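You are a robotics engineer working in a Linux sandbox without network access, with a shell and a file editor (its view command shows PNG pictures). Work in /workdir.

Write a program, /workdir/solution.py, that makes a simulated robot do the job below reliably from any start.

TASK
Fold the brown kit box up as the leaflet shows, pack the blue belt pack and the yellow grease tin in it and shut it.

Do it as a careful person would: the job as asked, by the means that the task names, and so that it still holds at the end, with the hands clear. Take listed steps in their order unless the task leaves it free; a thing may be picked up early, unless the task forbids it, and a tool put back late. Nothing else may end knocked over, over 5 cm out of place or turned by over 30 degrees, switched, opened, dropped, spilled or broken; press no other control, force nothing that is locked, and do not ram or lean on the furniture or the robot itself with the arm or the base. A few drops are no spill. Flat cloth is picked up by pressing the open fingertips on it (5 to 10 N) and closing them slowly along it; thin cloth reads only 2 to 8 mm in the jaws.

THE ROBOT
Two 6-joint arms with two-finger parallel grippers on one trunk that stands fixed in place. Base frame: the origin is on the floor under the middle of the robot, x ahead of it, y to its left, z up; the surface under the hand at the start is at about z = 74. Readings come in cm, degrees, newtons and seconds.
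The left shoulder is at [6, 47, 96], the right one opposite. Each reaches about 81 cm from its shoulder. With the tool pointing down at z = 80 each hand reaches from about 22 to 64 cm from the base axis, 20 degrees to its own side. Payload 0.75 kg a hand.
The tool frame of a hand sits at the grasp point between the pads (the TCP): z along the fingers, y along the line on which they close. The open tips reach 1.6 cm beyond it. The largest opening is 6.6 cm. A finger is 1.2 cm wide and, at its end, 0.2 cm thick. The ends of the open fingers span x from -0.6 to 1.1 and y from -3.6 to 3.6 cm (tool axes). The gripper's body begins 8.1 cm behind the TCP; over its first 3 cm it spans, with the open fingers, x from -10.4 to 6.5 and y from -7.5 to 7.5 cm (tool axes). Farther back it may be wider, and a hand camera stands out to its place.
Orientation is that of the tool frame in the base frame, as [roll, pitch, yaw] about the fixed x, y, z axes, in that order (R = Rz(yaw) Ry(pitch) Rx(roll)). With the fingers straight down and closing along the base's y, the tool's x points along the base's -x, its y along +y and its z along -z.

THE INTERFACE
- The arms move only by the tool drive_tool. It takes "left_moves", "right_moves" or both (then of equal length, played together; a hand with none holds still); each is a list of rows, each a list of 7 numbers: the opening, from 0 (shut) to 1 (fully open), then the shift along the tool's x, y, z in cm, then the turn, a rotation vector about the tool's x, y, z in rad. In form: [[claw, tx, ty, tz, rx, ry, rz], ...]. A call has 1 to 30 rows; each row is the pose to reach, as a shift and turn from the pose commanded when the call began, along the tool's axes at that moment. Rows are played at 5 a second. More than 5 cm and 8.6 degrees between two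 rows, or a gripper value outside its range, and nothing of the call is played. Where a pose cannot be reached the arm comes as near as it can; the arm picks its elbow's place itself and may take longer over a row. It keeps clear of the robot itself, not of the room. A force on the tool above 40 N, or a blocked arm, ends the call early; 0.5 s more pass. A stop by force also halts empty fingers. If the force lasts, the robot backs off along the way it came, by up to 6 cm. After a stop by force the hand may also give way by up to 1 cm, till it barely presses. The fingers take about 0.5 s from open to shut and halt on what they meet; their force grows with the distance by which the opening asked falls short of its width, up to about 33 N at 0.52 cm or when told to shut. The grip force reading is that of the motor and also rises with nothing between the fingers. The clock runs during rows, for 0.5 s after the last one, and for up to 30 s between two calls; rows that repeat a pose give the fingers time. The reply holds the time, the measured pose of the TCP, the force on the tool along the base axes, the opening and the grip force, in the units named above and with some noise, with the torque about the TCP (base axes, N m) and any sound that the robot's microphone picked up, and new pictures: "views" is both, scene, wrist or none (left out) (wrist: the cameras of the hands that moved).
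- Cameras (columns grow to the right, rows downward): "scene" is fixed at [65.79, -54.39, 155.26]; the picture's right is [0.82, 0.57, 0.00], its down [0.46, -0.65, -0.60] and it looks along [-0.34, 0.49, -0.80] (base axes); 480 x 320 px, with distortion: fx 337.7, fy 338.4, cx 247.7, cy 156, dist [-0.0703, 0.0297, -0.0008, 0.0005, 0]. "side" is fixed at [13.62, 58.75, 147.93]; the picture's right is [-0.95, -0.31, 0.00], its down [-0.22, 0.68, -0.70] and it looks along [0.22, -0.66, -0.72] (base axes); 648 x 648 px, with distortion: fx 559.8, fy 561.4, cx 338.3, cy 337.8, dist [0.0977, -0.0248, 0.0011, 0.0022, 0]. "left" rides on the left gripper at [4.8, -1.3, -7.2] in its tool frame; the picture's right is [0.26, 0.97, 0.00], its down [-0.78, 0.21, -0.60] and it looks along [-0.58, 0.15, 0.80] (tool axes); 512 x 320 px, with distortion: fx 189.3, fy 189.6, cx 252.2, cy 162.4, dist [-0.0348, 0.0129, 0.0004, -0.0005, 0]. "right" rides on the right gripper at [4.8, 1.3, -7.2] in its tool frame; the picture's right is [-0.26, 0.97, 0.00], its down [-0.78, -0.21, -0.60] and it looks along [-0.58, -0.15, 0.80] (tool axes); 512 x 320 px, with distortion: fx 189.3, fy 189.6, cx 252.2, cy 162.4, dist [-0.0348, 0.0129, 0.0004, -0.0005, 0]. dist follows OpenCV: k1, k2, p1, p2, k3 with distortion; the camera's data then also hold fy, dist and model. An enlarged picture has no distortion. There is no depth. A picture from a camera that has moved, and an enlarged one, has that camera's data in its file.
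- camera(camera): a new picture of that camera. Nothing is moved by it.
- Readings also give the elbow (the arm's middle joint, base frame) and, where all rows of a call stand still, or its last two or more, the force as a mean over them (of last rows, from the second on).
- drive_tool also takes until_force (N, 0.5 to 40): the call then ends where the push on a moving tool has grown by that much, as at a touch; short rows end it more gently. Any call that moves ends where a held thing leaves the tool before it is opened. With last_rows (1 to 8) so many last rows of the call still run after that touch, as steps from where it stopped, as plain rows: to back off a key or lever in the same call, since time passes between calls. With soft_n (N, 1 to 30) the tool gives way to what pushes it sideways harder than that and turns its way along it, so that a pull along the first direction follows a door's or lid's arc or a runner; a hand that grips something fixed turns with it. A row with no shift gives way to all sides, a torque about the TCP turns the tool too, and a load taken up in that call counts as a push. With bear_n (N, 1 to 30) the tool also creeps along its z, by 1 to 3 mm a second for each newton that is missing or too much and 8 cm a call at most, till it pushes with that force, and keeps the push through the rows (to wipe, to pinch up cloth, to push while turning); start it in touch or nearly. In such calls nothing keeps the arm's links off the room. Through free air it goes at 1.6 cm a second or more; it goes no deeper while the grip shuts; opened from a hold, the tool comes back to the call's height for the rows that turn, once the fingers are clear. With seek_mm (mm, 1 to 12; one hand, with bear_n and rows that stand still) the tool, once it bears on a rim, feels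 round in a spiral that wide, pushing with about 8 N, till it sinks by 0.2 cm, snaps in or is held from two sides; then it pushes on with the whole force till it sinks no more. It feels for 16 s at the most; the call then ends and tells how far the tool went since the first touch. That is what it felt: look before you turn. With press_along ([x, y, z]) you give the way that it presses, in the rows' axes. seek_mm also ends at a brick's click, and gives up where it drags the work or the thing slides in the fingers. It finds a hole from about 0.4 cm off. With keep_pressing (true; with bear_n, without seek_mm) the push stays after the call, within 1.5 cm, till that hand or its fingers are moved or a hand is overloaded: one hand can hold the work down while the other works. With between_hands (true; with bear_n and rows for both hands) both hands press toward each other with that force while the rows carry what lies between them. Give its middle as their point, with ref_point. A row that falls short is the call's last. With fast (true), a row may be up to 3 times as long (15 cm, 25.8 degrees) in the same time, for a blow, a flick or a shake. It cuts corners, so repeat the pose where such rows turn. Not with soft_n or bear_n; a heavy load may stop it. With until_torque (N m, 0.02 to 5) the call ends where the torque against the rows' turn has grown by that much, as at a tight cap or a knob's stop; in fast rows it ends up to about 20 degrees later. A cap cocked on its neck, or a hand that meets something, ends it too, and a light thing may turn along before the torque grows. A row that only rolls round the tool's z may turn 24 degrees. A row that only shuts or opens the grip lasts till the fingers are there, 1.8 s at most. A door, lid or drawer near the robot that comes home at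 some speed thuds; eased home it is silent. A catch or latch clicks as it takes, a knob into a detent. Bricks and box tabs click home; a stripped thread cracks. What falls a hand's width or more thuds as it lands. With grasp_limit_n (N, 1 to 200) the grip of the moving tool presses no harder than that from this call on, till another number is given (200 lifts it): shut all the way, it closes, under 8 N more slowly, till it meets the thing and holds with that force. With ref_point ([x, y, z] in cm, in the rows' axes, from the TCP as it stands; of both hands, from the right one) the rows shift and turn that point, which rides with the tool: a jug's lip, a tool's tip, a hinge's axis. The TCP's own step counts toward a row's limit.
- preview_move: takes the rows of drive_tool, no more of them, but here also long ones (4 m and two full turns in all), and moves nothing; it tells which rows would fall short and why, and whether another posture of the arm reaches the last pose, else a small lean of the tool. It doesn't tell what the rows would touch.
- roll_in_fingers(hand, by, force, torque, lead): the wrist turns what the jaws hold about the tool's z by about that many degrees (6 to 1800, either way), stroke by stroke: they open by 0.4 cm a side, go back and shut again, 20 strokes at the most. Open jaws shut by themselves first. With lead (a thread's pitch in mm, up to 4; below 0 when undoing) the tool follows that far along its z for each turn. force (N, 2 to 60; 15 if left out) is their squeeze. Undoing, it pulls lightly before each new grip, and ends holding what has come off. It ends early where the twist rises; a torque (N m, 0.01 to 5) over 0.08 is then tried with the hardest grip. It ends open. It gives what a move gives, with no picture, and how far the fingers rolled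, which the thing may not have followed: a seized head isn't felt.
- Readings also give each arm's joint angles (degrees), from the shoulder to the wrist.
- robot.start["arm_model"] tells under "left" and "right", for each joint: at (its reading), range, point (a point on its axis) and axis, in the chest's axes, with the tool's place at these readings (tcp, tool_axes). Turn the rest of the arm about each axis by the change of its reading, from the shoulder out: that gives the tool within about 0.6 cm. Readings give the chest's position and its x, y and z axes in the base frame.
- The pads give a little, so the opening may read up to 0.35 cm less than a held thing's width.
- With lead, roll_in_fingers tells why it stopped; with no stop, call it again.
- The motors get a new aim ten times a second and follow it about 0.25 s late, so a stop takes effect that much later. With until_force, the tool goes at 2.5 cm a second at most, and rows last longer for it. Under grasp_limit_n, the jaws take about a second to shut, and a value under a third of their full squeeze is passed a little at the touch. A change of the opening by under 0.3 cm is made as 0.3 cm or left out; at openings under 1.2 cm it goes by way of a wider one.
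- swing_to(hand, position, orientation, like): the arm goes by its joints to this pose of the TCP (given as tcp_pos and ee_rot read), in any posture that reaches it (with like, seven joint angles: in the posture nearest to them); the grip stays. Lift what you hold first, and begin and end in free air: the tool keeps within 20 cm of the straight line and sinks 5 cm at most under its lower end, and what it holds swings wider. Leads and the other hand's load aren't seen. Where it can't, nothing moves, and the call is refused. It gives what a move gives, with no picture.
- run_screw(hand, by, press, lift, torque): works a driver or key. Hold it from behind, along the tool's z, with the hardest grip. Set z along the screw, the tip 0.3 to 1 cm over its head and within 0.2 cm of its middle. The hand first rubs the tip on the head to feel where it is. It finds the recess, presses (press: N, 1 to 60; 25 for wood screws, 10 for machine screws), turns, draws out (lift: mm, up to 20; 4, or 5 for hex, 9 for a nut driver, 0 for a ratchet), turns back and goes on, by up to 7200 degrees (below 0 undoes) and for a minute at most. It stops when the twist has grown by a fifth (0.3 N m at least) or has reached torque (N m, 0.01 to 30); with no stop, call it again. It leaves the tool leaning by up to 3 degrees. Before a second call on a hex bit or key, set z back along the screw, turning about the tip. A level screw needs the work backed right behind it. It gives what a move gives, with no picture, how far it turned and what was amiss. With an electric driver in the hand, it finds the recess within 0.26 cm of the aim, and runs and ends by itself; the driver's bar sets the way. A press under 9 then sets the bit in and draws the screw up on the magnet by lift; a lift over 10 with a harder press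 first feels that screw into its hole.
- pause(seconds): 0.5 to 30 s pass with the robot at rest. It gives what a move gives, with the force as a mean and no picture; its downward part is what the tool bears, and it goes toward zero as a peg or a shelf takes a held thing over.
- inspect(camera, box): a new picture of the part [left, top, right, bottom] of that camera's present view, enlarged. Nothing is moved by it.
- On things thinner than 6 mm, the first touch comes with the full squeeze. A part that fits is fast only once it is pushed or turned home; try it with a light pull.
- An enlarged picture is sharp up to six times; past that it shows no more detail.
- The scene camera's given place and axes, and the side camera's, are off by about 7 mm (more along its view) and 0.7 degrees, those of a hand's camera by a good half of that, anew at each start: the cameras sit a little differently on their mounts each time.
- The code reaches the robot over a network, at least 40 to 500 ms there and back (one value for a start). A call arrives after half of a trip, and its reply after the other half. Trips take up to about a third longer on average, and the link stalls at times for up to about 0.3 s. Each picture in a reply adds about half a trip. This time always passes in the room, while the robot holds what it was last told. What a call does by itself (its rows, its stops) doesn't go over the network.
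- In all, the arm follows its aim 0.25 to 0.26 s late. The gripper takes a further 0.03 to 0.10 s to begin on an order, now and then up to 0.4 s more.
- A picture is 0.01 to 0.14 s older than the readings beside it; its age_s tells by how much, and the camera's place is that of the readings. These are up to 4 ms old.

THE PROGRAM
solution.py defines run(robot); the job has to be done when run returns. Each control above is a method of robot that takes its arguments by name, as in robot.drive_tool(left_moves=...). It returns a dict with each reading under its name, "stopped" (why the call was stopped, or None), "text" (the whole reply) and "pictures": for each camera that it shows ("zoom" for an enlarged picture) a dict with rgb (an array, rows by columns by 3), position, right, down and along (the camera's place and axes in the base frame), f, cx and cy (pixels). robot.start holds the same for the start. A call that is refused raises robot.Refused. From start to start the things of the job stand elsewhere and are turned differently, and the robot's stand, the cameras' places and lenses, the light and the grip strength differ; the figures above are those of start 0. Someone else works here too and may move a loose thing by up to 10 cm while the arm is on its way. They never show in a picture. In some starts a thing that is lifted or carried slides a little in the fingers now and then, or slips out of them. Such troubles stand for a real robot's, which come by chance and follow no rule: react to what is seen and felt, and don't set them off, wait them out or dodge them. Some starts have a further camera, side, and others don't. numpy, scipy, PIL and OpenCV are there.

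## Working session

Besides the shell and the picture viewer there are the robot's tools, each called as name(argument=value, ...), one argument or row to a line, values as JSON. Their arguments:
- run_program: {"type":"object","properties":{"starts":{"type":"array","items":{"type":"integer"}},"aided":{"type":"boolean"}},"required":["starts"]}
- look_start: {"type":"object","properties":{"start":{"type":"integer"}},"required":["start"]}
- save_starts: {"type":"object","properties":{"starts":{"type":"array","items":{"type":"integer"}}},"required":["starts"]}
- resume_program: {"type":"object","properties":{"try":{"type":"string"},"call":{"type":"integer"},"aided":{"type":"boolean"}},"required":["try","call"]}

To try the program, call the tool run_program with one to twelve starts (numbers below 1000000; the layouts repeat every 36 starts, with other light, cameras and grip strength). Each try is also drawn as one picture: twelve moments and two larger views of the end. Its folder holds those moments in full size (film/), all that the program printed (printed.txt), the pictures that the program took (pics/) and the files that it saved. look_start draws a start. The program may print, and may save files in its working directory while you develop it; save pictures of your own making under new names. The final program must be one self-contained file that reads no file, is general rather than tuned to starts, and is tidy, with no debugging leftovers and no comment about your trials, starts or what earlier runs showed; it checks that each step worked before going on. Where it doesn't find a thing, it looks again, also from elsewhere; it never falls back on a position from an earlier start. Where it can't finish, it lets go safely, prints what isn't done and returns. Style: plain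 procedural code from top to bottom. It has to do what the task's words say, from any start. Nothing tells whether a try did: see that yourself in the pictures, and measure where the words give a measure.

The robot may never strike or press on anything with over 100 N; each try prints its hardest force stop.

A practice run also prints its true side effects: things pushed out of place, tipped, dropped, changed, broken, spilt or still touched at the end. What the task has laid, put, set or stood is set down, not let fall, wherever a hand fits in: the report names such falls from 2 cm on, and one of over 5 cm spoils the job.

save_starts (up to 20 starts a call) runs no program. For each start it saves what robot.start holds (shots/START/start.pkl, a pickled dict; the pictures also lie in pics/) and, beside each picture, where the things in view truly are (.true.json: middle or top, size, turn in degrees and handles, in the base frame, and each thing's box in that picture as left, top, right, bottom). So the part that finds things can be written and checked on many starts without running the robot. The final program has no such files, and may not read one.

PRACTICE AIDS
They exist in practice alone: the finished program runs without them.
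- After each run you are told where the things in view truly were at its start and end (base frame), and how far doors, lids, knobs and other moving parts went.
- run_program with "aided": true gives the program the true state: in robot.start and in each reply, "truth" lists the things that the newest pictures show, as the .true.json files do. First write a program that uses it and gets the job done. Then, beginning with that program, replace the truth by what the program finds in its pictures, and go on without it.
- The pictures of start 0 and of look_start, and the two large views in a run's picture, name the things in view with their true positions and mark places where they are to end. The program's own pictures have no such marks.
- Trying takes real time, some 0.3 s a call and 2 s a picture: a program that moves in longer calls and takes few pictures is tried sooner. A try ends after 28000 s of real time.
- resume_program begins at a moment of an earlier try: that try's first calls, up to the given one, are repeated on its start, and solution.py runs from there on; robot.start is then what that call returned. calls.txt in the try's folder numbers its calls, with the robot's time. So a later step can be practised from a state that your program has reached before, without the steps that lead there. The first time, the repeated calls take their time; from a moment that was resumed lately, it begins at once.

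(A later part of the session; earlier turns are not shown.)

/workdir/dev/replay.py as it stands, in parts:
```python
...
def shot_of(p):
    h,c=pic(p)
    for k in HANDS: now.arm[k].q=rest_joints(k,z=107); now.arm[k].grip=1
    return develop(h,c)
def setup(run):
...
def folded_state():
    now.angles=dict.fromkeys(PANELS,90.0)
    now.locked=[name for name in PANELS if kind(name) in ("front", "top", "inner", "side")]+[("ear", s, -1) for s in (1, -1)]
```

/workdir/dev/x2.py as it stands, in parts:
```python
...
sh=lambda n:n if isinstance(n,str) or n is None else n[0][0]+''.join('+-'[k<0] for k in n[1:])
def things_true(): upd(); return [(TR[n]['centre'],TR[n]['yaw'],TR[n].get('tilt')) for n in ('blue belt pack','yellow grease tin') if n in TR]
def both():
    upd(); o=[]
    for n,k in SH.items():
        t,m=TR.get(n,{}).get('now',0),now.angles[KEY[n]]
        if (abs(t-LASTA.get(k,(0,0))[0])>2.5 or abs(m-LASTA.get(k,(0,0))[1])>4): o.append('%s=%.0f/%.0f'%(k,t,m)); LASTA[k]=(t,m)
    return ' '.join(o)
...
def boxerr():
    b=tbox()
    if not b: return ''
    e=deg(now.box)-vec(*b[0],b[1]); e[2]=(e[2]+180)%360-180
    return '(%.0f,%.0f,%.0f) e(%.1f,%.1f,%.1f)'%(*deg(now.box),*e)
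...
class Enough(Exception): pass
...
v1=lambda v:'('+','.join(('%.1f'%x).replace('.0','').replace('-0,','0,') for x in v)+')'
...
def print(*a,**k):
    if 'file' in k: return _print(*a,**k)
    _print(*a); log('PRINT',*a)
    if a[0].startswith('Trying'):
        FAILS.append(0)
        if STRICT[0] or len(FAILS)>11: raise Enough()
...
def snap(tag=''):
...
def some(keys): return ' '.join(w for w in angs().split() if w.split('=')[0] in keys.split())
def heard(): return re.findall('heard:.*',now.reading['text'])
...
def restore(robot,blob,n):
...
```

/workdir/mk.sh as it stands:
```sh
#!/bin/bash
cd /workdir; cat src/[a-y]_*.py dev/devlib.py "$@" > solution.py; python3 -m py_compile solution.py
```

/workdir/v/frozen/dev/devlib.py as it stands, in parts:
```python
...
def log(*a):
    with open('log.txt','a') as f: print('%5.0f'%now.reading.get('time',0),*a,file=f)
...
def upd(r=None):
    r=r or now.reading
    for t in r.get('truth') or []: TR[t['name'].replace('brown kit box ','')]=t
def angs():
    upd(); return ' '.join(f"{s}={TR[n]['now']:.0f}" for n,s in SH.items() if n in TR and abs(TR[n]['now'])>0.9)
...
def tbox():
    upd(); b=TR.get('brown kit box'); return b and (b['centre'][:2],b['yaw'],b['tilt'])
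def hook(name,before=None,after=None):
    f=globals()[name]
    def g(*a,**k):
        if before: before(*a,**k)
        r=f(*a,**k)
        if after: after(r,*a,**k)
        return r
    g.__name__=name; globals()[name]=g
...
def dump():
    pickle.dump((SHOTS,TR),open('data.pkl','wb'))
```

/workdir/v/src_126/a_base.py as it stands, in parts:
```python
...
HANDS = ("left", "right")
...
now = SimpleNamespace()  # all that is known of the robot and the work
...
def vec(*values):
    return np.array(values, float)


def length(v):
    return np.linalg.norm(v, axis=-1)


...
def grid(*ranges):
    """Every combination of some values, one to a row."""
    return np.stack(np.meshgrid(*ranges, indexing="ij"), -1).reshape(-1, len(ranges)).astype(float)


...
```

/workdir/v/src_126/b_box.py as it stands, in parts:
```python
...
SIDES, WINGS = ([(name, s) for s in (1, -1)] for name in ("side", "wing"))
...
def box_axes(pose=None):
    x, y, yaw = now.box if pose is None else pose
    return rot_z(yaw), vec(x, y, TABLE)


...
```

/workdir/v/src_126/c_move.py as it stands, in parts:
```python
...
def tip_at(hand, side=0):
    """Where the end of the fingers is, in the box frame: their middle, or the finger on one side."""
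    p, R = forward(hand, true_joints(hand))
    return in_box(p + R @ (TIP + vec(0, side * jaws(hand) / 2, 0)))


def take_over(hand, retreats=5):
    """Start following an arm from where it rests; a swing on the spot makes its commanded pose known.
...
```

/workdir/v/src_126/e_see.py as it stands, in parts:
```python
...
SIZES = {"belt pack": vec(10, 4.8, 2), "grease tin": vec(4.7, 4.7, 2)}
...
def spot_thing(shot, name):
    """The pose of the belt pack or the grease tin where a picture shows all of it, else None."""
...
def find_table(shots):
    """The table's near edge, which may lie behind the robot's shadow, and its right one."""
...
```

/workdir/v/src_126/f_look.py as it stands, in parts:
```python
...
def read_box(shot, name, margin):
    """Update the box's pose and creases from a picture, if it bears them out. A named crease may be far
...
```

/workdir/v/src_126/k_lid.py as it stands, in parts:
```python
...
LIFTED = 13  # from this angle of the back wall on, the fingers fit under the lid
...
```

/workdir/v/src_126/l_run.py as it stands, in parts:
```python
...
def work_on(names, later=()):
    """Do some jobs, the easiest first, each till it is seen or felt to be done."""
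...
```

```bash
cd /workdir; cat > dev/mk72.py <<'E'
exec(open('dev/replay.py').read())
import base64
run='127_start72000'; P=setup(run)
shots=[shot_of(p) for p in P[:22]]
now.things=[min([x for x in (spot_thing(s,n) for s in shots) if x],key=lambda t:t.slant) for n in SIZES]
now.table=find_table(shots); now.things=[]; now.failed=[]
g=lambda n:shot_of([p for p in P if os.path.basename(p).startswith(str(n))][0])
folded_state(); now.angles.update({'floor':0,'back':0,'lid':0,'flap':69,WINGS[0]:92,WINGS[1]:92})
now.box=vec(36.18,-0.44,np.radians(195.5)); print(read_box(g(450),None,5),now.box,now.angles)
now.packed=[grid((2*p,5*p),(-4,0,4),(2.3,)) for p in (1,-1)]; now.clicks=2; now.shut_at=None
st={k:v for k,v in vars(now).items() if k not in ('robot','reading','failed')}
open('dev/st72.py','w').write('BLOB=%r\n'%base64.b64encode(pickle.dumps(st)))
E
python3 dev/mk72.py; cat > dev/z1.py <<'E'

def tb():
    b=tbox(); return vec(*b[0],np.radians(b[1]))
def ttip(h,side=0):
    keep=now.box; now.box=tb(); r=tip_at(h,side); now.box=keep; return v1(r)
def state(tag=''):
    upd(); b=tb(); R,t=box_axes(now.box); d=(vec(*b[:2],0)-t*(1,1,0))@R
    log('   ',tag,'moved',v1(vec(*d[:2],(np.degrees(b[2]-now.box[2])+180)%360-180)),'tilt',tbox()[2],some('BW LID FL LW RW FLAP'),*[h[0]+ttip(h)+'%.0fN'%length(now.reading[h+'_force']) for h in HANDS],*heard())
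WATCH=[0]
_pl=play
def play(paths,rest=1,*a,**k):
    if not WATCH[0]: return _pl(paths,rest,*a,**k)
    n=max(len(p) for p in paths.values()); C=WATCH[0]
    for i in range(0,n,C):
        _pl({h:p[i:i+C] or p[-1:] for h,p in paths.items()},rest if i+C>=n else 0,*a,**k); state('+'.join(h[0] for h in paths)+'%d/%d'%(i,n))
_ap=approach
def approach(*a,**k):
    w=WATCH[0]; WATCH[0]=0; _ap(*a,**k); WATCH[0]=w
    if w: state('appr')
def _hl(r,*a): upd(now.robot.camera(camera='scene')); WATCH[0]=5
hook('hoist_lid',after=_hl)
def _sl(p):
    if now.angles['back']>=LIFTED: _hl(0)
hook('shut_lid',before=_sl)
hook('retire',before=lambda h: WATCH.__setitem__(0,0))
hook('tuck_flap',before=lambda *a: (log('TUCK'),snap('t')),after=lambda *a: (log('TUCKED'),snap('u')))
hook('look_at_box',after=lambda r,n=None: log('  look',sh(n),both(),boxerr()))
WORK={k:(a,globals()[b.__name__],c) for k,(a,b,c) in WORK.items()}
def run(robot):
    restore(robot,BLOB,403)
    for h in HANDS: now.arm[h].hold=None; now.arm[h].grip=1; take_over(h)
    try: work_on(['lid'])
    except Enough: pass
    except Exception: log(traceback.format_exc())
    finally: log('END',angs(),things_true()); dump()
_a2=_act
MAXF=2
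hook('shut_lid',after=lambda *a: len(FAILS)>=MAXF and (_ for _ in ()).throw(Enough()))
WORK={k:(a,globals()[b.__name__],c) for k,(a,b,c) in WORK.items()}
E
grep -o "'lid[a-z ]*':'[A-Z]*'\|'[a-z]* lid wing':'[A-Z]*'" dev/devlib.py; ./mk.sh dev/x2.py dev/st72.py dev/z1.py
```

```text
True [36.18 -0.44  3.41] {'floor': 0, 'front': 90.0, 'top': 90.0, 'inner': 90.0, 'back': 0, 'lid': 0, 'flap': np.float64(68.49469847026525), ('side', 1): 90.0, ('ear', 1, 1): np.float64(90.0), ('ear', 1, -1): 90.0, ('wing', 1): np.float64(92.0), ('side', -1): 90.0, ('ear', -1, 1): np.float64(90.0), ('ear', -1, -1): 90.0, ('wing', -1): 100}
'lid':'LID'
'left lid wing':'LW'
'right lid wing':'RW'
'lid flap':'FL'
```

resume_program(
  try="127_start72000",
  call=403,
  aided=true,
)

```text
start 72000: the program ran to its end; ended at 1171 s after 72 calls; force stops 0; side effects: none; picture: runs/129_start72000/film.png
truly, at the start (base frame, cm): brown kit box middle [44.4, 8.2, 74.1], turned 176.0 degrees; blue belt pack middle [38.4, -34.8, 75.0], turned -54.0 degrees; brown kit box inside top [44.4, 8.1, 74.3], turned 176.0 degrees; yellow grease tin middle [24.2, -13.8, 75.0], turned -62.0 degrees; brown kit box lid flap middle [42.3, -21.2, 74.1], turned to 0.0 degrees (shut 90.0, open 0.0); brown kit box right side middle [32.6, 9.1, 74.1], turned to -0.0 degrees (shut 90.0, open 0.0); brown kit box right back ear middle [31.9, -1.2, 74.1], turned to 0.0 degrees (shut 90.0, open 0.0); brown kit box back wall middle [43.7, -2.1, 74.1], turned to -0.0 degrees (shut 90.0, open 0.0); brown kit box lid middle [43.0, -11.9, 74.1], turned to 0.0 degrees (shut 90.0, open 0.0); brown kit box right front ear middle [33.4, 19.3, 74.1], turned to -0.0 degrees (shut 90.0, open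 0.0); brown kit box right lid wing middle [32.3, -11.4, 74.1], turned to 0.0 degrees (shut 90.0, open 0.0); brown kit box front wall middle [45.1, 18.5, 74.1], turned to -0.0 degrees (shut 90.0, open 0.0); brown kit box left lid wing middle [53.7, -12.9, 74.1], turned to 0.0 degrees (shut 90.0, open 0.0); brown kit box wall top middle [45.4, 21.5, 74.1], turned to -0.0 degrees (shut 90.0, open 0.0); brown kit box left side middle [56.2, 7.4, 74.1], turned to -0.0 degrees (shut 90.0, open 0.0); brown kit box left back ear middle [55.5, -2.8, 74.1], turned to 0.0 degrees (shut 90.0, open 0.0)
truly, at the end (base frame, cm): brown kit box middle [36.0, -1.2, 74.1], turned -166.0 degrees; blue belt pack middle [32.4, -2.6, 75.3], turned 105.0 degrees; brown kit box inside top [36.0, -1.3, 74.3], turned -166.0 degrees; yellow grease tin middle [39.0, -0.9, 75.3], turned 96.0 degrees; brown kit box wall top middle [34.1, 6.0, 79.4], turned to 94.5 degrees (shut 90.0, open 0.0); brown kit box lid flap middle [34.4, 5.1, 77.2], turned to 87.1 degrees (shut 90.0, open 0.0); brown kit box front wall middle [34.1, 6.3, 76.8], turned to 89.5 degrees (shut 90.0, open 0.0); brown kit box inner wall middle [34.2, 5.6, 76.8], turned to 84.7 degrees (shut 90.0, open 0.0); brown kit box right lid wing middle [27.6, -3.7, 77.4], turned to 88.1 degrees (shut 90.0, open 0.0); brown kit box right side middle [27.1, -3.4, 76.8], turned to 90.2 degrees (shut 90.0, open 0.0); brown kit box lid middle [36.2, -1.9, 79.4], turned to 92.6 degrees (shut 90.0, open 0.0); brown kit box right back ear middle [31.8, -9.8, 76.8], turned to 89.5 degrees (shut 90.0, open 0.0); brown kit box left lid wing middle [44.6, 0.6, 77.4], turned to 88.4 degrees (shut 90.0, open 0.0); brown kit box back wall middle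 [37.9, -8.7, 76.8], turned to 87.6 degrees (shut 90.0, open 0.0); brown kit box left side middle [44.8, 1.1, 76.8], turned to 90.4 degrees (shut 90.0, open 0.0)
truly, parts that move: brown kit box lid flap turns from 90 (shut) to 0 (open) degrees: 0 at the start, 0 to 132 on the way, 87.1 at the end; brown kit box right side turns from 90 (shut) to 0 (open) degrees: -0 at the start, -0 to 161.5 on the way, 90.2 at the end; brown kit box right back ear turns from 90 (shut) to 0 (open) degrees: 0 at the start, -78.9 to 172 on the way, 89.5 at the end; brown kit box back wall turns from 90 (shut) to 0 (open) degrees: -0 at the start, -1.2 to 90.5 on the way, 87.6 at the end; brown kit box lid turns from 90 (shut) to 0 (open) degrees: 0 at the start, -0.4 to 92.6 on the way, 92.6 at the end; brown kit box right front ear turns from 90 (shut) to 0 (open) degrees: -0 at the start, -78.8 to 172 on the way, 89.6 at the end; brown kit box right lid wing turns from 90 (shut) to 0 (open) degrees: 0 at the start, 0 to 166.5 on the way, 88.1 at the end; brown kit box front wall turns from 90 (shut) to 0 (open) degrees: -0 at the start, -0.1 to 90.5 on the way, 89.5 at the end
```

```bash
cd /workdir; cut -c1-190 runs/129_start72000/log.txt; ls runs/129_start72000
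```

```text
 1043 PLAN lid r 1.4 (0,28.7) (-0,-0.3) 0 hold (0,-6.9) (0.2,0.7)
 1065   look None LS=90/90 RS=90/90 LF=90/90 RF=0/90 LB=90/90 RB=90/90 FW=90/90 WT=94/90 IW=85/90 LW=89/100 RW=86/100 FL=67/68 (36,-0,196) e(0.1,1.1,0.7)
 1067   look w+  (36,-0,196) e(0.1,1.1,0.8)
 1071   look w- LW=89/91 (36,-0,196) e(0.0,1.2,0.7)
 1093   look back BW=22/23 FL=59/62 (36,-0,196) e(0.0,0.8,1.0)
 1093   lift LS=90 RS=90 LF=90 LB=90 RB=90 FW=90 WT=95 IW=84 BW=22 LW=89 RW=86 FL=59 | LS=90 RS=90 LF=90 RF=90 LB=90 RB=90 FW=90 WT=90 IW=90 BW=23 LW=89 RW=100 FL=62
 1096     appr moved (0.2,0.7,-1) tilt 0 BW=22 LW=89 RW=86 FL=59 l(0.1,-7.1,5.6)12N r(-0.8,31.4,1.6)3N
 1098     r0/47 moved (0.2,0.7,-1) tilt 0 BW=22 LW=89 RW=86 FL=59 l(0.1,-7.1,5.6)11N r(-0.7,27.5,1.1)7N
 1100     r5/47 moved (0.2,0.7,-1) tilt 0 BW=22 LW=89 RW=86 FL=59 l(0.1,-7.1,5.6)12N r(-0.7,23.9,2.6)8N
 1101     r10/47 moved (0.2,0.7,-1) tilt 0 BW=30 LID=1 LW=89 RW=86 FL=59 l(0.1,-7.1,5.7)12N r(-0.6,22.3,6.5)7N
 1103     r15/47 moved (0.2,0.7,-1) tilt 0 BW=41 LID=4 LW=89 RW=86 FL=59 l(0.1,-7.1,5.7)12N r(-0.5,19.5,10.1)5N
 1104     r20/47 moved (0.2,0.7,-1) tilt 0 BW=52 LID=6 LW=89 RW=86 FL=59 l(0.1,-7.1,5.6)12N r(-0.6,16.2,12.8)5N
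 1106     r25/47 moved (0.2,0.7,-1) tilt 0 BW=65 LID=8 LW=89 RW=86 FL=59 l(0.1,-7.1,5.6)13N r(-0.6,12.3,14.8)4N
 1108     r30/47 moved (0.2,0.7,-1) tilt 0 BW=81 LID=8 LW=89 RW=86 FL=59 l(0.1,-7.1,5.6)12N r(-0.4,8,15.5)7N
 1110     r35/47 moved (0.2,0.7,-1) tilt 0 BW=90 LID=8 LW=89 RW=86 FL=59 l(0.1,-7.1,5.6)13N r(-0.3,6.1,13.6)3N
 1111     r40/47 moved (0.2,0.7,-1) tilt 0 BW=90 LID=9 LW=89 RW=86 FL=59 l(0.1,-7.1,5.6)11N r(-0.4,7.7,9)4N
 1112     r45/47 moved (0.2,0.7,-1) tilt 0 BW=90 LID=10 LW=89 RW=86 FL=59 l(0.1,-7.1,5.6)12N r(-0.4,8.4,7.2)3N
 1112 TUCK
 1114     r0/12 moved (0.2,0.7,-1) tilt 0 BW=90 LID=30 LW=89 RW=86 FL=59 l(0.1,-7.2,5.6)13N r(-0.8,6.8,6.7)8N
 1116     r5/12 moved (0.2,0.7,-1) tilt 1 BW=90 LID=50 LW=89 RW=88 FL=59 l(0.1,-7.2,5.6)13N r(-0.8,5.5,6.4)5N
 1117     r10/12 moved (0.2,0.7,-1) tilt 0 BW=90 LID=55 LW=89 RW=88 FL=59 l(0.1,-7.2,5.6)12N r(-0.8,5.4,6.2)5N
 1119     l0/43 moved (0.4,-0.1,-2) tilt 0 BW=90 LID=52 LW=89 RW=88 FL=59 l(0,-7.5,6.9)7N r(-0.8,5.5,6.4)3N
 1120     l5/43 moved (0.4,-0.1,-2) tilt 0 BW=90 LID=52 LW=89 RW=88 FL=59 l(0,-10.1,7.5)6N r(-0.8,5.6,6.4)3N
 1122     l10/43 moved (0.4,-0.2,-2) tilt 0 BW=90 LID=51 LW=89 RW=88 FL=59 l(0.1,-11.4,9.7)6N r(-0.8,5.6,6.4)4N
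 1124     l15/43 moved (0.4,-0.2,-2) tilt 0 BW=90 LID=50 LW=89 RW=88 FL=59 l(0.1,-11.6,13)3N r(-0.8,5.6,6.5)2N
 1125     l20/43 moved (0.4,-0.3,-1) tilt 0 BW=90 LID=50 LW=89 RW=88 FL=59 l(-0.2,-10.4,14.8)6N r(-0.7,5.7,6.6)2N
 1127     l25/43 moved (0.4,-0.3,-1) tilt 0 BW=90 LID=49 LW=89 RW=88 FL=59 l(-0.3,-7.4,14.5)6N r(-0.7,5.6,6.6)2N
 1128     l30/43 moved (0.3,-0.4,-1) tilt 0 BW=90 LID=52 LW=89 RW=88 FL=76 l(-0.2,-6.9,12.5)4N r(-0.6,5.6,6.6)2N
 1130     l35/43 moved (0.4,0.6,-1) tilt 0 BW=89 LID=61 LW=89 RW=88 FL=84 l(-0.3,-7.3,10.5)7N r(-0.6,4.5,6.6)3N
 1131     l40/43 moved (0.4,0.7,-1) tilt 0 BW=87 LID=61 LW=89 RW=88 FL=113 l(-0.5,-6,10)8N r(-0.7,4.4,6.6)2N
 1133     r+l0/5 moved (0.4,0.7,-1) tilt 0 BW=84 LID=68 LW=89 RW=88 FL=113 l(-0.3,-6,9.2)3N r(-0.6,4.6,6.4)3N
 1134     r0/1 moved (0.4,0.7,-1) tilt 0 BW=84 LID=68 LW=89 RW=88 FL=113 l(-0.3,-6.1,9.1)3N r(-0.6,4.6,6.4)4N
 1135     r0/1 moved (0.4,0.7,-1) tilt 0 BW=84 LID=68 LW=89 RW=88 FL=112 l(-0.3,-6.1,9.1)4N r(-0.6,4.6,6.4)6N
 1136     r0/1 moved (0.4,0.7,-1) tilt 0 BW=84 LID=68 LW=89 RW=88 FL=112 l(-0.3,-6.1,9.1)4N r(-0.6,4.6,6.4)6N
 1138     r+l0/5 moved (0.4,0.7,-1) tilt 0 BW=85 LID=72 LW=89 RW=88 FL=115 l(-0.4,-6.4,8.1)2N r(-0.6,4.4,6.1)9N
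 1140     r+l0/5 moved (0.4,0.9,-2) tilt 0 BW=86 LID=76 LW=88 RW=88 FL=112 l(-0.1,-6.8,7.2)2N r(-0.7,4.2,5.8)6N
 1141     r+l0/5 moved (0.4,1.1,-2) tilt 0 BW=86 LID=81 LW=88 RW=88 FL=104 l(-0,-7.3,6.2)3N r(-0.6,4,5.5)9N
 1143     l0/11 moved (0.4,1.1,-2) tilt 0 BW=87 LID=81 LW=88 RW=88 FL=93 l(0.2,-9.6,7.2)7N r(-0.6,4,5.5)7N
 1145     l5/11 moved (0.3,1,-2) tilt 0 BW=87 LID=81 LW=88 RW=88 FL=93 l(0.2,-11.9,7.6)7N r(-0.6,4.1,5.5)7N
 1146     l10/11 moved (0.3,1,-2) tilt 0 BW=87 LID=81 LW=88 RW=88 FL=93 l(0.3,-12.5,7.8)7N r(-0.6,4.1,5.5)8N
 1146 TUCKED
 1148     r0/11 moved (0.3,1,-2) tilt 0 BW=87 LID=85 LW=88 RW=88 FL=92 l(0.3,-12.5,7.8)7N r(-0.6,4.1,5.3)10N
 1149     r5/11 moved (0.3,1,-2) tilt 0 BW=88 LID=92 LW=88 RW=88 FL=88 l(0.3,-12.5,7.8)6N r(-0.6,3.9,4.8)8N
 1150     r10/11 moved (0.3,1,-2) tilt 0 BW=88 LID=92 LW=88 RW=88 FL=87 l(0.3,-12.5,7.8)5N r(-0.6,4,4.8)7N
 1152     r0/27 moved (0.3,1,-2) tilt 0 BW=88 LID=93 LW=88 RW=88 FL=87 l(0.3,-12.5,7.8)5N r(-0.6,4.9,7.8)9N
 1154     r5/27 moved (0.3,1,-2) tilt 0 BW=88 LID=93 LW=88 RW=88 FL=87 l(0.3,-12.5,7.8)5N r(-0.6,5.7,10.9)3N
 1155     r10/27 moved (0.3,1,-2) tilt 0 BW=88 LID=93 LW=88 RW=88 FL=87 l(0.3,-12.6,7.8)5N r(-0.7,8.5,12.8)9N
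 1157     r15/27 moved (0.3,1,-2) tilt 0 BW=88 LID=93 LW=88 RW=88 FL=87 l(0.3,-12.6,7.8)4N r(-0.9,11.5,14.6)8N
 1158     r20/27 moved (0.3,1,-2) tilt 0 BW=88 LID=93 LW=88 RW=88 FL=87 l(0.3,-12.6,7.9)4N r(-1,14.4,16.5)8N
 1160     r25/27 moved (0.3,1,-2) tilt 0 BW=88 LID=93 LW=88 RW=88 FL=87 l(0.3,-12.6,7.9)2N r(-1,15.6,17.1)8N
 1171   look lid BW=88/85 LID=93/93 FL=87/90 (36,-0,195) e(0.1,0.9,1.4)
 1171 DONE lid  (36,-0,195) e(0.1,0.9,1.4)
 1171 END LS=90 RS=90 LF=90 LB=90 RB=90 FW=90 WT=94 IW=85 BW=88 LID=93 LW=88 RW=88 FL=87 [([32.4, -2.6, 75.3], 105.0, 0), ([39.0, -0.9, 75.3], 96.0, 0)]
calls.txt
ck_414_1065.pkl
ck_416_1067.pkl
ck_418_1071.pkl
ck_424_1093.pkl
ck_475_1171.pkl
data.pkl
film
film.png
log.txt
pics
printed.txt
snap_1112t_scene.png
snap_1112t_side.png
snap_1146u_scene.png
snap_1146u_side.png
solution.py
texts.txt
```

```bash
cd /workdir; sed -i 's/WATCH\[0\]=5/WATCH[0]=CH/' dev/z1.py; echo 'CH=90' > dev/z2.py; ./mk.sh dev/x2.py dev/st72.py dev/z1.py dev/z2.py
```

```text
(no output)
```

resume_program(
  try="127_start72000",
  call=403,
  aided=true,
)

```text
start 72000: the program ran to its end; ended at 1241 s after 76 calls; force stops 0; side effects: none; picture: runs/130_start72000/film.png
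truly, at the start (base frame, cm): brown kit box middle [44.4, 8.2, 74.1], turned 176.0 degrees; blue belt pack middle [38.4, -34.8, 75.0], turned -54.0 degrees; brown kit box inside top [44.4, 8.1, 74.3], turned 176.0 degrees; yellow grease tin middle [24.2, -13.8, 75.0], turned -62.0 degrees; brown kit box lid flap middle [42.3, -21.2, 74.1], turned to 0.0 degrees (shut 90.0, open 0.0); brown kit box right side middle [32.6, 9.1, 74.1], turned to -0.0 degrees (shut 90.0, open 0.0); brown kit box right back ear middle [31.9, -1.2, 74.1], turned to 0.0 degrees (shut 90.0, open 0.0); brown kit box back wall middle [43.7, -2.1, 74.1], turned to -0.0 degrees (shut 90.0, open 0.0); brown kit box lid middle [43.0, -11.9, 74.1], turned to 0.0 degrees (shut 90.0, open 0.0); brown kit box right front ear middle [33.4, 19.3, 74.1], turned to -0.0 degrees (shut 90.0, open 0.0); brown kit box right lid wing middle [32.3, -11.4, 74.1], turned to 0.0 degrees (shut 90.0, open 0.0); brown kit box front wall middle [45.1, 18.5, 74.1], turned to -0.0 degrees (shut 90.0, open 0.0); brown kit box left lid wing middle [53.7, -12.9, 74.1], turned to 0.0 degrees (shut 90.0, open 0.0); brown kit box wall top middle [45.4, 21.5, 74.1], turned to -0.0 degrees (shut 90.0, open 0.0); brown kit box left side middle [56.2, 7.4, 74.1], turned to -0.0 degrees (shut 90.0, open 0.0); brown kit box left back ear middle [55.5, -2.8, 74.1], turned to 0.0 degrees (shut 90.0, open 0.0)
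truly, at the end (base frame, cm): brown kit box middle [32.6, 6.0, 74.1], turned -155.0 degrees; blue belt pack middle [29.5, 3.8, 75.3], turned 116.0 degrees; yellow grease tin middle [35.6, 6.7, 75.3], turned 108.0 degrees; brown kit box wall top middle [29.5, 12.7, 79.4], turned to 94.5 degrees (shut 90.0, open 0.0); brown kit box right lid wing middle [25.0, 1.9, 77.3], turned to 90.0 degrees (shut 90.0, open 0.0); brown kit box right side middle [24.4, 2.1, 76.8], turned to 90.0 degrees (shut 90.0, open 0.0); brown kit box lid flap middle [29.8, 11.9, 77.0], turned to 86.5 degrees (shut 90.0, open 0.0); brown kit box front wall middle [29.3, 13.0, 76.8], turned to 89.5 degrees (shut 90.0, open 0.0); brown kit box inner wall middle [29.6, 12.3, 76.8], turned to 84.7 degrees (shut 90.0, open 0.0); brown kit box lid middle [32.9, 5.4, 79.3], turned to 93.3 degrees (shut 90.0, open 0.0); brown kit box right back ear middle [30.2, -3.3, 76.8], turned to 89.5 degrees (shut 90.0, open 0.0); brown kit box back wall middle [36.0, -1.0, 76.8], turned to 87.7 degrees (shut 90.0, open 0.0); brown kit box left lid wing middle [40.7, 9.4, 77.3], turned to 88.6 degrees (shut 90.0, open 0.0); brown kit box left side middle [40.9, 10.0, 76.8], turned to 90.4 degrees (shut 90.0, open 0.0)
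truly, parts that move: brown kit box lid flap turns from 90 (shut) to 0 (open) degrees: 0 at the start, 0 to 121.5 on the way, 86.5 at the end; brown kit box right side turns from 90 (shut) to 0 (open) degrees: -0 at the start, -0 to 90.3 on the way, 90 at the end; brown kit box right back ear turns from 90 (shut) to 0 (open) degrees: 0 at the start, 0 to 90.1 on the way, 89.5 at the end; brown kit box back wall turns from 90 (shut) to 0 (open) degrees: -0 at the start, -0.6 to 90.5 on the way, 87.7 at the end; brown kit box lid turns from 90 (shut) to 0 (open) degrees: 0 at the start, -0.1 to 93.3 on the way, 93.3 at the end; brown kit box right front ear turns from 90 (shut) to 0 (open) degrees: -0 at the start, -0 to 89.6 on the way, 89.6 at the end; brown kit box right lid wing turns from 90 (shut) to 0 (open) degrees: 0 at the start, 0 to 168.4 on the way, 90 at the end; brown kit box front wall turns from 90 (shut) to 0 (open) degrees: -0 at the start, -0 to 89.6 on the way, 89.5 at the end
```

```bash
cd /workdir; cut -c1-190 runs/130_start72000/log.txt
```

```text
 1043 PLAN lid r 1.4 (0,28.7) (-0,-0.3) 0 hold (0,-6.9) (0.2,0.7)
 1064   look None LS=90/90 RS=90/90 LF=0/90 RF=0/90 LB=90/90 RB=90/90 FW=90/90 WT=94/90 IW=85/90 LW=89/100 RW=86/100 FL=67/68 (36,-0,196) e(0.2,1.2,0.7)
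 1067   look w+ RW=86/86 (36,-0,196) e(0.2,1.2,0.7)
 1071   look w- LW=89/91 (36,-0,196) e(0.1,1.2,0.7)
 1071 DONE lid  (36,-0,196) e(0.1,1.2,0.7)
 1071 SLIDE to (32.8,6.8,207.9)
 1099   tow (33,7,208) e(-0.2,1.1,0.9)
 1102   look None  (33,6,208) e(0.2,0.7,0.7)
 1102 PLAN w+ r 2.7 (14.1,21) (-0.1,-0.6) -1 hold (0,16.5) (0,0.5)
 1114   look None  (33,7,208) e(-0.0,0.9,0.7)
 1134   look w+ RW=91/91 (33,6,208) e(-0.2,0.7,0.8)
 1134 DONE w+  (33,6,208) e(-0.2,0.7,0.8)
 1134 PLAN lid r 1.6 (0,28.7) (-0.2,-0.3) 0 hold (0,-6.9) (0.4,0.7)
 1151   look None RF=90/90 (33,7,207) e(0.0,1.1,0.5)
 1153   look w+ RW=91/100 (33,7,208) e(0.0,1.1,0.5)
 1155   look w-  (33,7,208) e(0.0,1.1,0.5)
 1178   look back BW=21/21 FL=62/63 (33,7,207) e(-0.1,0.9,1.4)
 1178   lift LS=90 RS=90 RF=90 LB=90 RB=89 FW=90 WT=94 IW=85 BW=21 LW=89 RW=91 FL=62 | LS=90 RS=90 LF=90 RF=90 LB=90 RB=90 FW=90 WT=90 IW=90 BW=21 LW=90 RW=100 FL=63
 1181     appr moved (0.3,0.8,-1.4) tilt 0 BW=21 LW=89 RW=91 FL=62 l(-0.2,-7.1,5.7)9N r(-1.8,31.2,1.8)7N
 1191     r0/47 moved (0.3,0.8,-1.4) tilt 0 BW=90 LID=11 LW=89 RW=91 FL=62 l(-0.2,-7.1,5.7)9N r(-0.5,8.4,7.3)3N
 1191 TUCK
 1195     r0/12 moved (0.3,0.8,-1.4) tilt 0 BW=90 LID=56 LW=89 RW=91 FL=62 l(-0.2,-7.1,5.7)10N r(-0.9,5.3,6.4)4N
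 1205     l0/43 moved (0.4,0.4,-1.4) tilt 0 BW=89 LID=58 LW=89 RW=91 FL=120 l(-0.3,-5.7,9.2)8N r(-0.7,4.8,6.7)1N
 1207     r+l0/5 moved (0.4,0.4,-1.4) tilt 0 BW=86 LID=65 LW=89 RW=91 FL=120 l(-0.3,-5.7,8.4)3N r(-0.7,4.9,6.6)6N
 1208     r0/1 moved (0.4,0.4,-1.4) tilt 0 BW=87 LID=64 LW=89 RW=91 FL=121 l(-0.3,-5.7,8.4)4N r(-0.8,4.9,6.6)3N
 1209     r0/1 moved (0.4,0.4,-1.4) tilt 0 BW=87 LID=64 LW=89 RW=91 FL=121 l(-0.2,-5.7,8.4)3N r(-0.8,4.8,6.6)4N
 1210     r0/1 moved (0.4,0.4,-1.4) tilt 0 BW=87 LID=64 LW=89 RW=91 FL=122 l(-0.2,-5.7,8.4)4N r(-0.7,4.8,6.6)5N
 1211     r+l0/5 moved (0.5,0.5,-2.4) tilt 0 BW=87 LID=70 LW=89 RW=91 FL=121 l(-0.1,-6,7.5)2N r(-0.8,4.7,6.3)10N
 1213     r+l0/5 moved (0.5,0.5,-2.4) tilt 0 BW=86 LID=76 LW=89 RW=90 FL=115 l(-0.1,-6.5,7.2)3N r(-0.8,4.7,5.9)11N
 1215     r+l0/5 moved (0.5,0.6,-2.4) tilt 0 BW=86 LID=80 LW=89 RW=90 FL=111 l(-0.1,-6.9,6.2)3N r(-0.9,4.5,5.7)9N
 1218     l0/11 moved (0.5,0.6,-2.4) tilt 0 BW=86 LID=80 LW=89 RW=90 FL=93 l(0.1,-12.1,7.8)6N r(-0.9,4.5,5.7)8N
 1218 TUCKED
 1222     r0/11 moved (0.5,0.6,-2.4) tilt 0 BW=88 LID=93 LW=89 RW=90 FL=87 l(0.2,-12.1,7.8)5N r(-0.8,4.4,4.9)5N
 1228     r0/27 moved (0.5,0.6,-2.4) tilt 0 BW=88 LID=93 LW=89 RW=90 FL=86 l(0.2,-12.1,7.8)4N r(-1.2,16,17.2)8N
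 1240   look lid BW=88/87 LID=93/91 FL=86/90 (33,7,207) e(0.2,0.8,1.5)
 1240 DONE lid  (33,7,207) e(0.2,0.8,1.5)
 1240 END LS=90 RS=90 RF=90 LB=90 RB=90 FW=90 WT=94 IW=85 BW=88 LID=93 LW=89 RW=90 FL=86 [([29.5, 3.8, 75.3], 116.0, 0), ([35.6, 6.7, 75.3], 108.0, 0)]
```

```bash
cd /workdir; printf 'CH=90\nLEAST["wing"]=0\nMAXF=2\n' > dev/z2.py; ./mk.sh dev/x2.py dev/st72.py dev/z1.py dev/z2.py
```

```text
(no output)
```

resume_program(
  try="127_start72000",
  call=403,
  aided=true,
)

```text
start 72000: the program ran to its end; ended at 1271 s after 113 calls; force stops 0; side effects: none; picture: runs/131_start72000/film.png
truly, at the start (base frame, cm): brown kit box middle [44.4, 8.2, 74.1], turned 176.0 degrees; blue belt pack middle [38.4, -34.8, 75.0], turned -54.0 degrees; brown kit box inside top [44.4, 8.1, 74.3], turned 176.0 degrees; yellow grease tin middle [24.2, -13.8, 75.0], turned -62.0 degrees; brown kit box lid flap middle [42.3, -21.2, 74.1], turned to 0.0 degrees (shut 90.0, open 0.0); brown kit box right side middle [32.6, 9.1, 74.1], turned to -0.0 degrees (shut 90.0, open 0.0); brown kit box right back ear middle [31.9, -1.2, 74.1], turned to 0.0 degrees (shut 90.0, open 0.0); brown kit box back wall middle [43.7, -2.1, 74.1], turned to -0.0 degrees (shut 90.0, open 0.0); brown kit box lid middle [43.0, -11.9, 74.1], turned to 0.0 degrees (shut 90.0, open 0.0); brown kit box right front ear middle [33.4, 19.3, 74.1], turned to -0.0 degrees (shut 90.0, open 0.0); brown kit box right lid wing middle [32.3, -11.4, 74.1], turned to 0.0 degrees (shut 90.0, open 0.0); brown kit box front wall middle [45.1, 18.5, 74.1], turned to -0.0 degrees (shut 90.0, open 0.0); brown kit box left lid wing middle [53.7, -12.9, 74.1], turned to 0.0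 degrees (shut 90.0, open 0.0); brown kit box wall top middle [45.4, 21.5, 74.1], turned to -0.0 degrees (shut 90.0, open 0.0); brown kit box left side middle [56.2, 7.4, 74.1], turned to -0.0 degrees (shut 90.0, open 0.0); brown kit box left back ear middle [55.5, -2.8, 74.1], turned to 0.0 degrees (shut 90.0, open 0.0)
truly, at the end (base frame, cm): brown kit box middle [32.6, 11.7, 74.1], turned -159.0 degrees; blue belt pack middle [29.3, 9.5, 75.3], turned 111.0 degrees; brown kit box inside top [32.6, 11.5, 74.3], turned -159.0 degrees; yellow grease tin middle [35.8, 11.8, 75.3], turned 103.0 degrees; brown kit box wall top middle [30.0, 18.6, 79.4], turned to 93.2 degrees (shut 90.0, open 0.0); brown kit box right side middle [24.0, 8.5, 76.8], turned to 89.5 degrees (shut 90.0, open 0.0); brown kit box inner wall middle [30.1, 18.2, 76.8], turned to 86.1 degrees (shut 90.0, open 0.0); brown kit box front wall middle [29.9, 18.9, 76.8], turned to 89.5 degrees (shut 90.0, open 0.0); brown kit box right lid wing middle [28.4, -3.1, 85.7], turned to 79.2 degrees (shut 90.0, open 0.0); brown kit box right back ear middle [29.3, 2.7, 76.8], turned to 90.3 degrees (shut 90.0, open 0.0); brown kit box lid middle [37.5, -1.5, 84.6], turned to 20.2 degrees (shut 90.0, open 0.0); brown kit box lid flap middle [38.0, -2.8, 92.8], turned to 65.1 degrees (shut 90.0, open 0.0); brown kit box back wall middle [35.9, 2.8, 76.1], turned to 46.7 degrees (shut 90.0, open 0.0); brown kit box left side middle [41.1, 14.9, 76.8], turned to 90.3 degrees (shut 90.0, open 0.0); brown kit box left back ear middle [40.9, 7.0, 76.8], turned to 90.5 degrees (shut 90.0, open 0.0); brown kit box left lid wing middle [45.1, 3.2, 85.7], turned to 88.8 degrees (shut 90.0, open 0.0)
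truly, parts that move: brown kit box lid flap turns from 90 (shut) to 0 (open) degrees: 0 at the start, 0 to 75.2 on the way, 65.1 at the end; brown kit box right side turns from 90 (shut) to 0 (open) degrees: -0 at the start, -0 to 90.3 on the way, 89.5 at the end; brown kit box right back ear turns from 90 (shut) to 0 (open) degrees: 0 at the start, 0 to 102.6 on the way, 90.3 at the end; brown kit box back wall turns from 90 (shut) to 0 (open) degrees: -0 at the start, -0 to 91 on the way, 46.7 at the end; brown kit box lid turns from 90 (shut) to 0 (open) degrees: 0 at the start, 0 to 39.7 on the way, 20.2 at the end; brown kit box right front ear turns from 90 (shut) to 0 (open) degrees: -0 at the start, -0 to 89.6 on the way, 89.6 at the end; brown kit box right lid wing turns from 90 (shut) to 0 (open) degrees: 0 at the start, 0 to 85.7 on the way, 79.2 at the end; brown kit box front wall turns from 90 (shut) to 0 (open) degrees: -0 at the start, -0 to 90.5 on the way, 89.5 at the end
```

```bash
cd /workdir; cut -c1-190 runs/131_start72000/log.txt
```

```text
 1043 PLAN lid r 1.4 (0,28.7) (-0,-0.3) 0 hold (0,-6.9) (0.2,0.7)
 1065   look None LS=90/90 RS=90/90 LF=0/90 RF=0/90 LB=90/90 RB=90/90 FW=90/90 WT=94/90 IW=85/90 LW=89/100 RW=86/100 FL=67/68 (36,-0,196) e(0.1,1.2,0.8)
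 1067   look w+ RW=86/86 (36,-0,196) e(0.1,1.1,0.8)
 1071   look w- LW=89/91 FL=67/64 (36,-0,196) e(0.1,1.1,0.8)
 1094   look back BW=22/24 FL=58/61 (36,-0,196) e(0.0,0.7,1.1)
 1094   lift LS=90 RS=90 LB=90 RB=90 FW=90 WT=95 IW=85 BW=22 LW=89 RW=86 FL=58 | LS=90 RS=90 LF=90 RF=90 LB=90 RB=90 FW=90 WT=90 IW=90 BW=24 LID=-1 LW=89 RW=85 FL=61
 1097     appr moved (0.3,0.7,-1.1) tilt 0 BW=22 LW=89 RW=86 FL=58 l(0.1,-7.1,5.7)12N r(-0.8,31.4,1.5)3N
 1108     r0/47 moved (0.3,0.7,-1.1) tilt 0 BW=90 LID=8 LW=89 RW=86 FL=58 l(0.1,-7.1,5.7)12N r(-0.4,8.5,7.1)4N
 1108 TUCK
 1111     r0/12 moved (-0.1,0.4,1.9) tilt 0 BW=91 LID=39 LW=89 RW=85 FL=58 l(-0,-6.9,5.6)14N r(-0.7,6.7,6.7)13N
 1121     l0/43 moved (0.5,-2.1,-0.1) tilt 0 BW=91 LID=32 LW=89 RW=85 FL=58 l(-0.3,-3,10)6N r(-0.8,7.3,7)2N
 1123     r+l0/5 moved (0.5,-2.1,-0.1) tilt 0 BW=91 LID=35 LW=89 RW=85 FL=58 l(-0.2,-3.1,9.2)2N r(-0.8,7.3,6.8)4N
 1124     r0/1 moved (0.5,-2.4,-1.1) tilt 0 BW=90 LID=32 LW=89 RW=85 FL=58 l(-0.2,-2.8,9.1)3N r(-0.9,7.5,6.8)8N
 1125     r0/1 moved (0.5,-2.6,-1.1) tilt 0 BW=90 LID=32 LW=89 RW=85 FL=58 l(-0.2,-2.6,9.2)3N r(-0.9,7.6,6.7)4N
 1126     r0/1 moved (0.6,-2.7,-1.1) tilt 0 BW=91 LID=34 LW=89 RW=85 FL=58 l(-0.3,-2.5,9.1)2N r(-0.8,7.7,6.5)6N
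 1128     r+l0/5 moved (0.6,-2.7,-1.1) tilt 0 BW=91 LID=39 LW=89 RW=85 FL=58 l(-0.3,-2.7,8.2)2N r(-0.8,7.8,6.1)11N
 1129     r+l0/5 moved (0.5,-2.9,-1.1) tilt 0 BW=91 LID=39 LW=89 RW=84 FL=58 l(-0.2,-2.7,7.4)3N r(-0.8,8,6.1)12N
 1130     r0/1 moved (0.5,-2.9,-1.1) tilt 0 BW=91 LID=39 LW=89 RW=84 FL=58 l(-0.2,-2.7,7.4)4N r(-0.9,8,6.1)13N
 1131     r0/1 moved (0.4,-3,-1.1) tilt 0 BW=91 LID=39 LW=89 RW=84 FL=58 l(-0.2,-2.6,7.4)2N r(-0.9,8,6.1)15N
 1132     r0/1 moved (0.4,-3.1,-1.1) tilt 0 BW=91 LID=39 LW=89 RW=84 FL=58 l(-0.1,-2.6,7.3)3N r(-0.9,8,6.1)16N
 1134     r+l0/5 moved (0.4,-3.2,-1.1) tilt 0 BW=91 LID=39 LW=89 RW=83 FL=68 l(-0.1,-2.8,6.4)2N r(-0.9,8.1,6.2)14N
 1135     r0/1 moved (0.3,-3.2,-1.1) tilt 0 BW=91 LID=39 LW=89 RW=83 FL=69 l(0,-2.8,6.4)3N r(-0.9,8.1,6.2)11N
 1136     r0/1 moved (0.3,-3.2,-1.1) tilt 0 BW=91 LID=40 LW=89 RW=83 FL=69 l(0,-2.8,6.3)2N r(-0.9,8.1,6.2)16N
 1137     r0/1 moved (0.3,-3.3,-1.1) tilt 0 BW=91 LID=40 LW=89 RW=82 FL=69 l(0,-2.7,6.3)3N r(-0.9,8.1,6.2)19N
 1140     l0/11 moved (0.3,-3.3,-0.1) tilt 0 BW=91 LID=40 LW=89 RW=82 FL=66 l(-0.1,-8.2,7.7)7N r(-0.7,8.1,6.2)19N
 1140 TUCKED
 1144     r0/11 moved (0.1,-3.9,-0.1) tilt 0 BW=91 LID=39 LW=89 RW=82 FL=66 l(0.1,-7.5,7.7)5N r(-1,9,6)18N
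 1145     r0/1 moved (0,-4,-0.1) tilt 0 BW=91 LID=39 LW=89 RW=82 FL=66 l(0.1,-7.5,7.8)4N r(-0.9,9.1,6)18N
 1146     r0/1 moved (0,-4,-0.1) tilt 0 BW=91 LID=39 LW=89 RW=82 FL=66 l(0.1,-7.5,7.8)4N r(-0.9,9.1,6)22N
 1152     r0/28 moved (0.2,-6,-1.1) tilt 0 BW=46 LID=20 LW=89 RW=82 FL=65 l(0,-5.5,7.8)4N r(-0.5,22.8,16.9)5N
 1164   look lid BW=46/45 LID=20/13 LW=89/72 RW=82/84 FL=65/0 (34,6,196) e(-0.0,0.8,0.8)
 1164 FAILED lid  (34,6,196) e(-0.0,0.8,0.8)
 1164 PLAN lid r 1.3 (0,31.2) (-0,-0.7) 0 hold (0,-6.9) (0.2,0.7)
 1176   look None  (33,12,195) e(-1.2,6.6,-0.1)
 1176 HOLD FAILED
 1176 PLAN lid r 1.9 (0,31.2) (-0,-0.7) 0 hold (0,-6.9) (0.2,0.7)
 1187   look None LID=20/21 LW=89/82 (34,7,196) e(-0.1,1.2,1.0)
 1187 HOLD FAILED
 1187 PLAN lid r 1.9 (0.9,29.6) (0.2,-0.7) 0 hold (0,-6.9) (0.2,0.7)
 1198   look None LID=20/28 (34,7,196) e(-0.1,1.4,0.6)
 1202     appr moved (0.3,1.4,-0.6) tilt 0 BW=46 LID=20 LW=89 RW=82 FL=65 l(-0,-8,5.8)14N r(0.3,28.4,7.7)3N
 1210     r0/39 moved (0.3,1.4,-0.6) tilt 0 BW=86 LID=30 LW=89 RW=82 FL=65 l(-0,-8,5.8)14N r(-0.3,7.4,7.5)4N
 1210 TUCK
 1214     r0/12 moved (-0.8,1.1,4.4) tilt 0 BW=91 LID=40 LW=89 RW=81 FL=65 l(0.1,-8,5.8)19N r(-0.2,6.1,7.3)26N
 1224     l0/43 moved (0,-0.7,6.4) tilt 0 BW=91 LID=39 LW=89 RW=80 FL=71 l(-0.5,-4.8,9.7)9N r(-0.2,6.2,7.3)13N
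 1226     r+l0/5 moved (0,-0.7,6.4) tilt 0 BW=91 LID=40 LW=89 RW=80 FL=75 l(-0.5,-4.6,9.1)2N r(-0.2,6.4,7.4)16N
 1227     r0/1 moved (0,-0.7,6.4) tilt 0 BW=91 LID=40 LW=89 RW=80 FL=75 l(-0.5,-4.6,9)3N r(-0.2,6.3,7.4)17N
 1228     r0/1 moved (0,-0.7,6.4) tilt 0 BW=91 LID=40 LW=89 RW=80 FL=75 l(-0.5,-4.7,9)2N r(-0.2,6.3,7.4)17N
 1229     r0/1 moved (0,-0.7,6.4) tilt 0 BW=91 LID=40 LW=89 RW=80 FL=75 l(-0.5,-4.7,9)2N r(-0.2,6.3,7.4)22N
 1230     r+l0/5 moved (-0.1,-1.2,6.4) tilt 0 BW=91 LID=40 LW=89 RW=80 FL=66 l(-0.3,-4.3,8.2)3N r(-0.1,6.6,7.3)14N
 1231     r0/1 moved (-0.1,-1.3,6.4) tilt 0 BW=91 LID=40 LW=89 RW=80 FL=66 l(-0.2,-4.2,8.2)3N r(-0.1,6.6,7.3)15N
 1232     r0/1 moved (-0.1,-1.3,6.4) tilt 0 BW=91 LID=40 LW=89 RW=80 FL=66 l(-0.2,-4.2,8.1)2N r(-0.1,6.6,7.3)19N
 1233     r0/1 moved (-0.1,-1.3,6.4) tilt 0 BW=91 LID=40 LW=89 RW=80 FL=66 l(-0.2,-4.2,8.1)2N r(-0.1,6.6,7.3)19N
 1235     r+l0/5 moved (-0.2,-1.4,6.4) tilt 0 BW=91 LID=40 LW=89 RW=80 FL=66 l(-0,-4.2,7.2)4N r(-0.1,6.7,7.5)18N
 1236     r0/1 moved (-0.2,-1.5,6.4) tilt 0 BW=91 LID=40 LW=89 RW=80 FL=66 l(0,-4.1,7.2)3N r(-0.1,6.7,7.5)18N
 1237     r0/1 moved (-0.2,-1.6,6.4) tilt 0 BW=91 LID=40 LW=89 RW=80 FL=66 l(0,-4.1,7.2)3N r(-0.1,6.7,7.5)21N
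 1238     r0/1 moved (-0.2,-1.6,6.4) tilt 0 BW=91 LID=40 LW=89 RW=80 FL=66 l(0,-4.1,7.2)2N r(-0.1,6.7,7.4)23N
 1240     r+l0/5 moved (-0.3,-1.7,6.4) tilt 0 BW=91 LID=40 LW=89 RW=80 FL=66 l(0,-4.3,6.2)3N r(-0.1,6.9,7.6)21N
 1241     r0/1 moved (-0.3,-1.7,6.4) tilt 0 BW=91 LID=40 LW=89 RW=80 FL=66 l(-0,-4.3,6.2)3N r(-0.1,6.8,7.6)20N
 1242     r0/1 moved (-0.3,-1.8,6.4) tilt 0 BW=91 LID=40 LW=89 RW=80 FL=66 l(0,-4.3,6.2)3N r(-0.1,6.9,7.6)24N
 1243     r0/1 moved (-0.3,-1.8,6.4) tilt 0 BW=91 LID=40 LW=89 RW=80 FL=67 l(0,-4.3,6.1)3N r(-0.1,6.9,7.6)24N
 1246     l0/11 moved (-0.3,-1.9,6.4) tilt 0 BW=91 LID=40 LW=89 RW=80 FL=66 l(-0.8,-9.5,7.7)6N r(-0.1,6.9,7.6)22N
 1246 TUCKED
 1249     r0/11 moved (-0.4,-2.6,6.4) tilt 0 BW=91 LID=40 LW=89 RW=79 FL=66 l(-0.6,-8.9,7.7)5N r(-0.2,7.6,7.5)25N
 1250     r0/1 moved (-0.4,-2.7,6.4) tilt 0 BW=91 LID=40 LW=89 RW=79 FL=66 l(-0.6,-8.8,7.7)5N r(-0.1,7.7,7.5)24N
 1251     r0/1 moved (-0.4,-2.7,6.4) tilt 0 BW=91 LID=40 LW=89 RW=79 FL=66 l(-0.6,-8.8,7.7)4N r(-0.1,7.7,7.5)28N
 1258     r0/28 moved (0.1,-5.1,5.4) tilt 0 BW=47 LID=20 LW=89 RW=79 FL=65 l(-0.7,-6.4,7.7)5N r(2,21.8,17.1)11N
 1269   look lid LID=20/15 RW=79/81 (32,12,201) e(-0.2,0.8,0.5)
 1269 FAILED lid  (32,12,201) e(-0.2,0.8,0.5)
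 1269 END LS=90 RS=90 LB=90 RB=90 FW=90 WT=93 IW=86 BW=47 LID=20 LW=89 RW=79 FL=65 [([29.3, 9.5, 75.3], 111.0, 0), ([35.8, 11.8, 75.3], 103.0, 0)]
```

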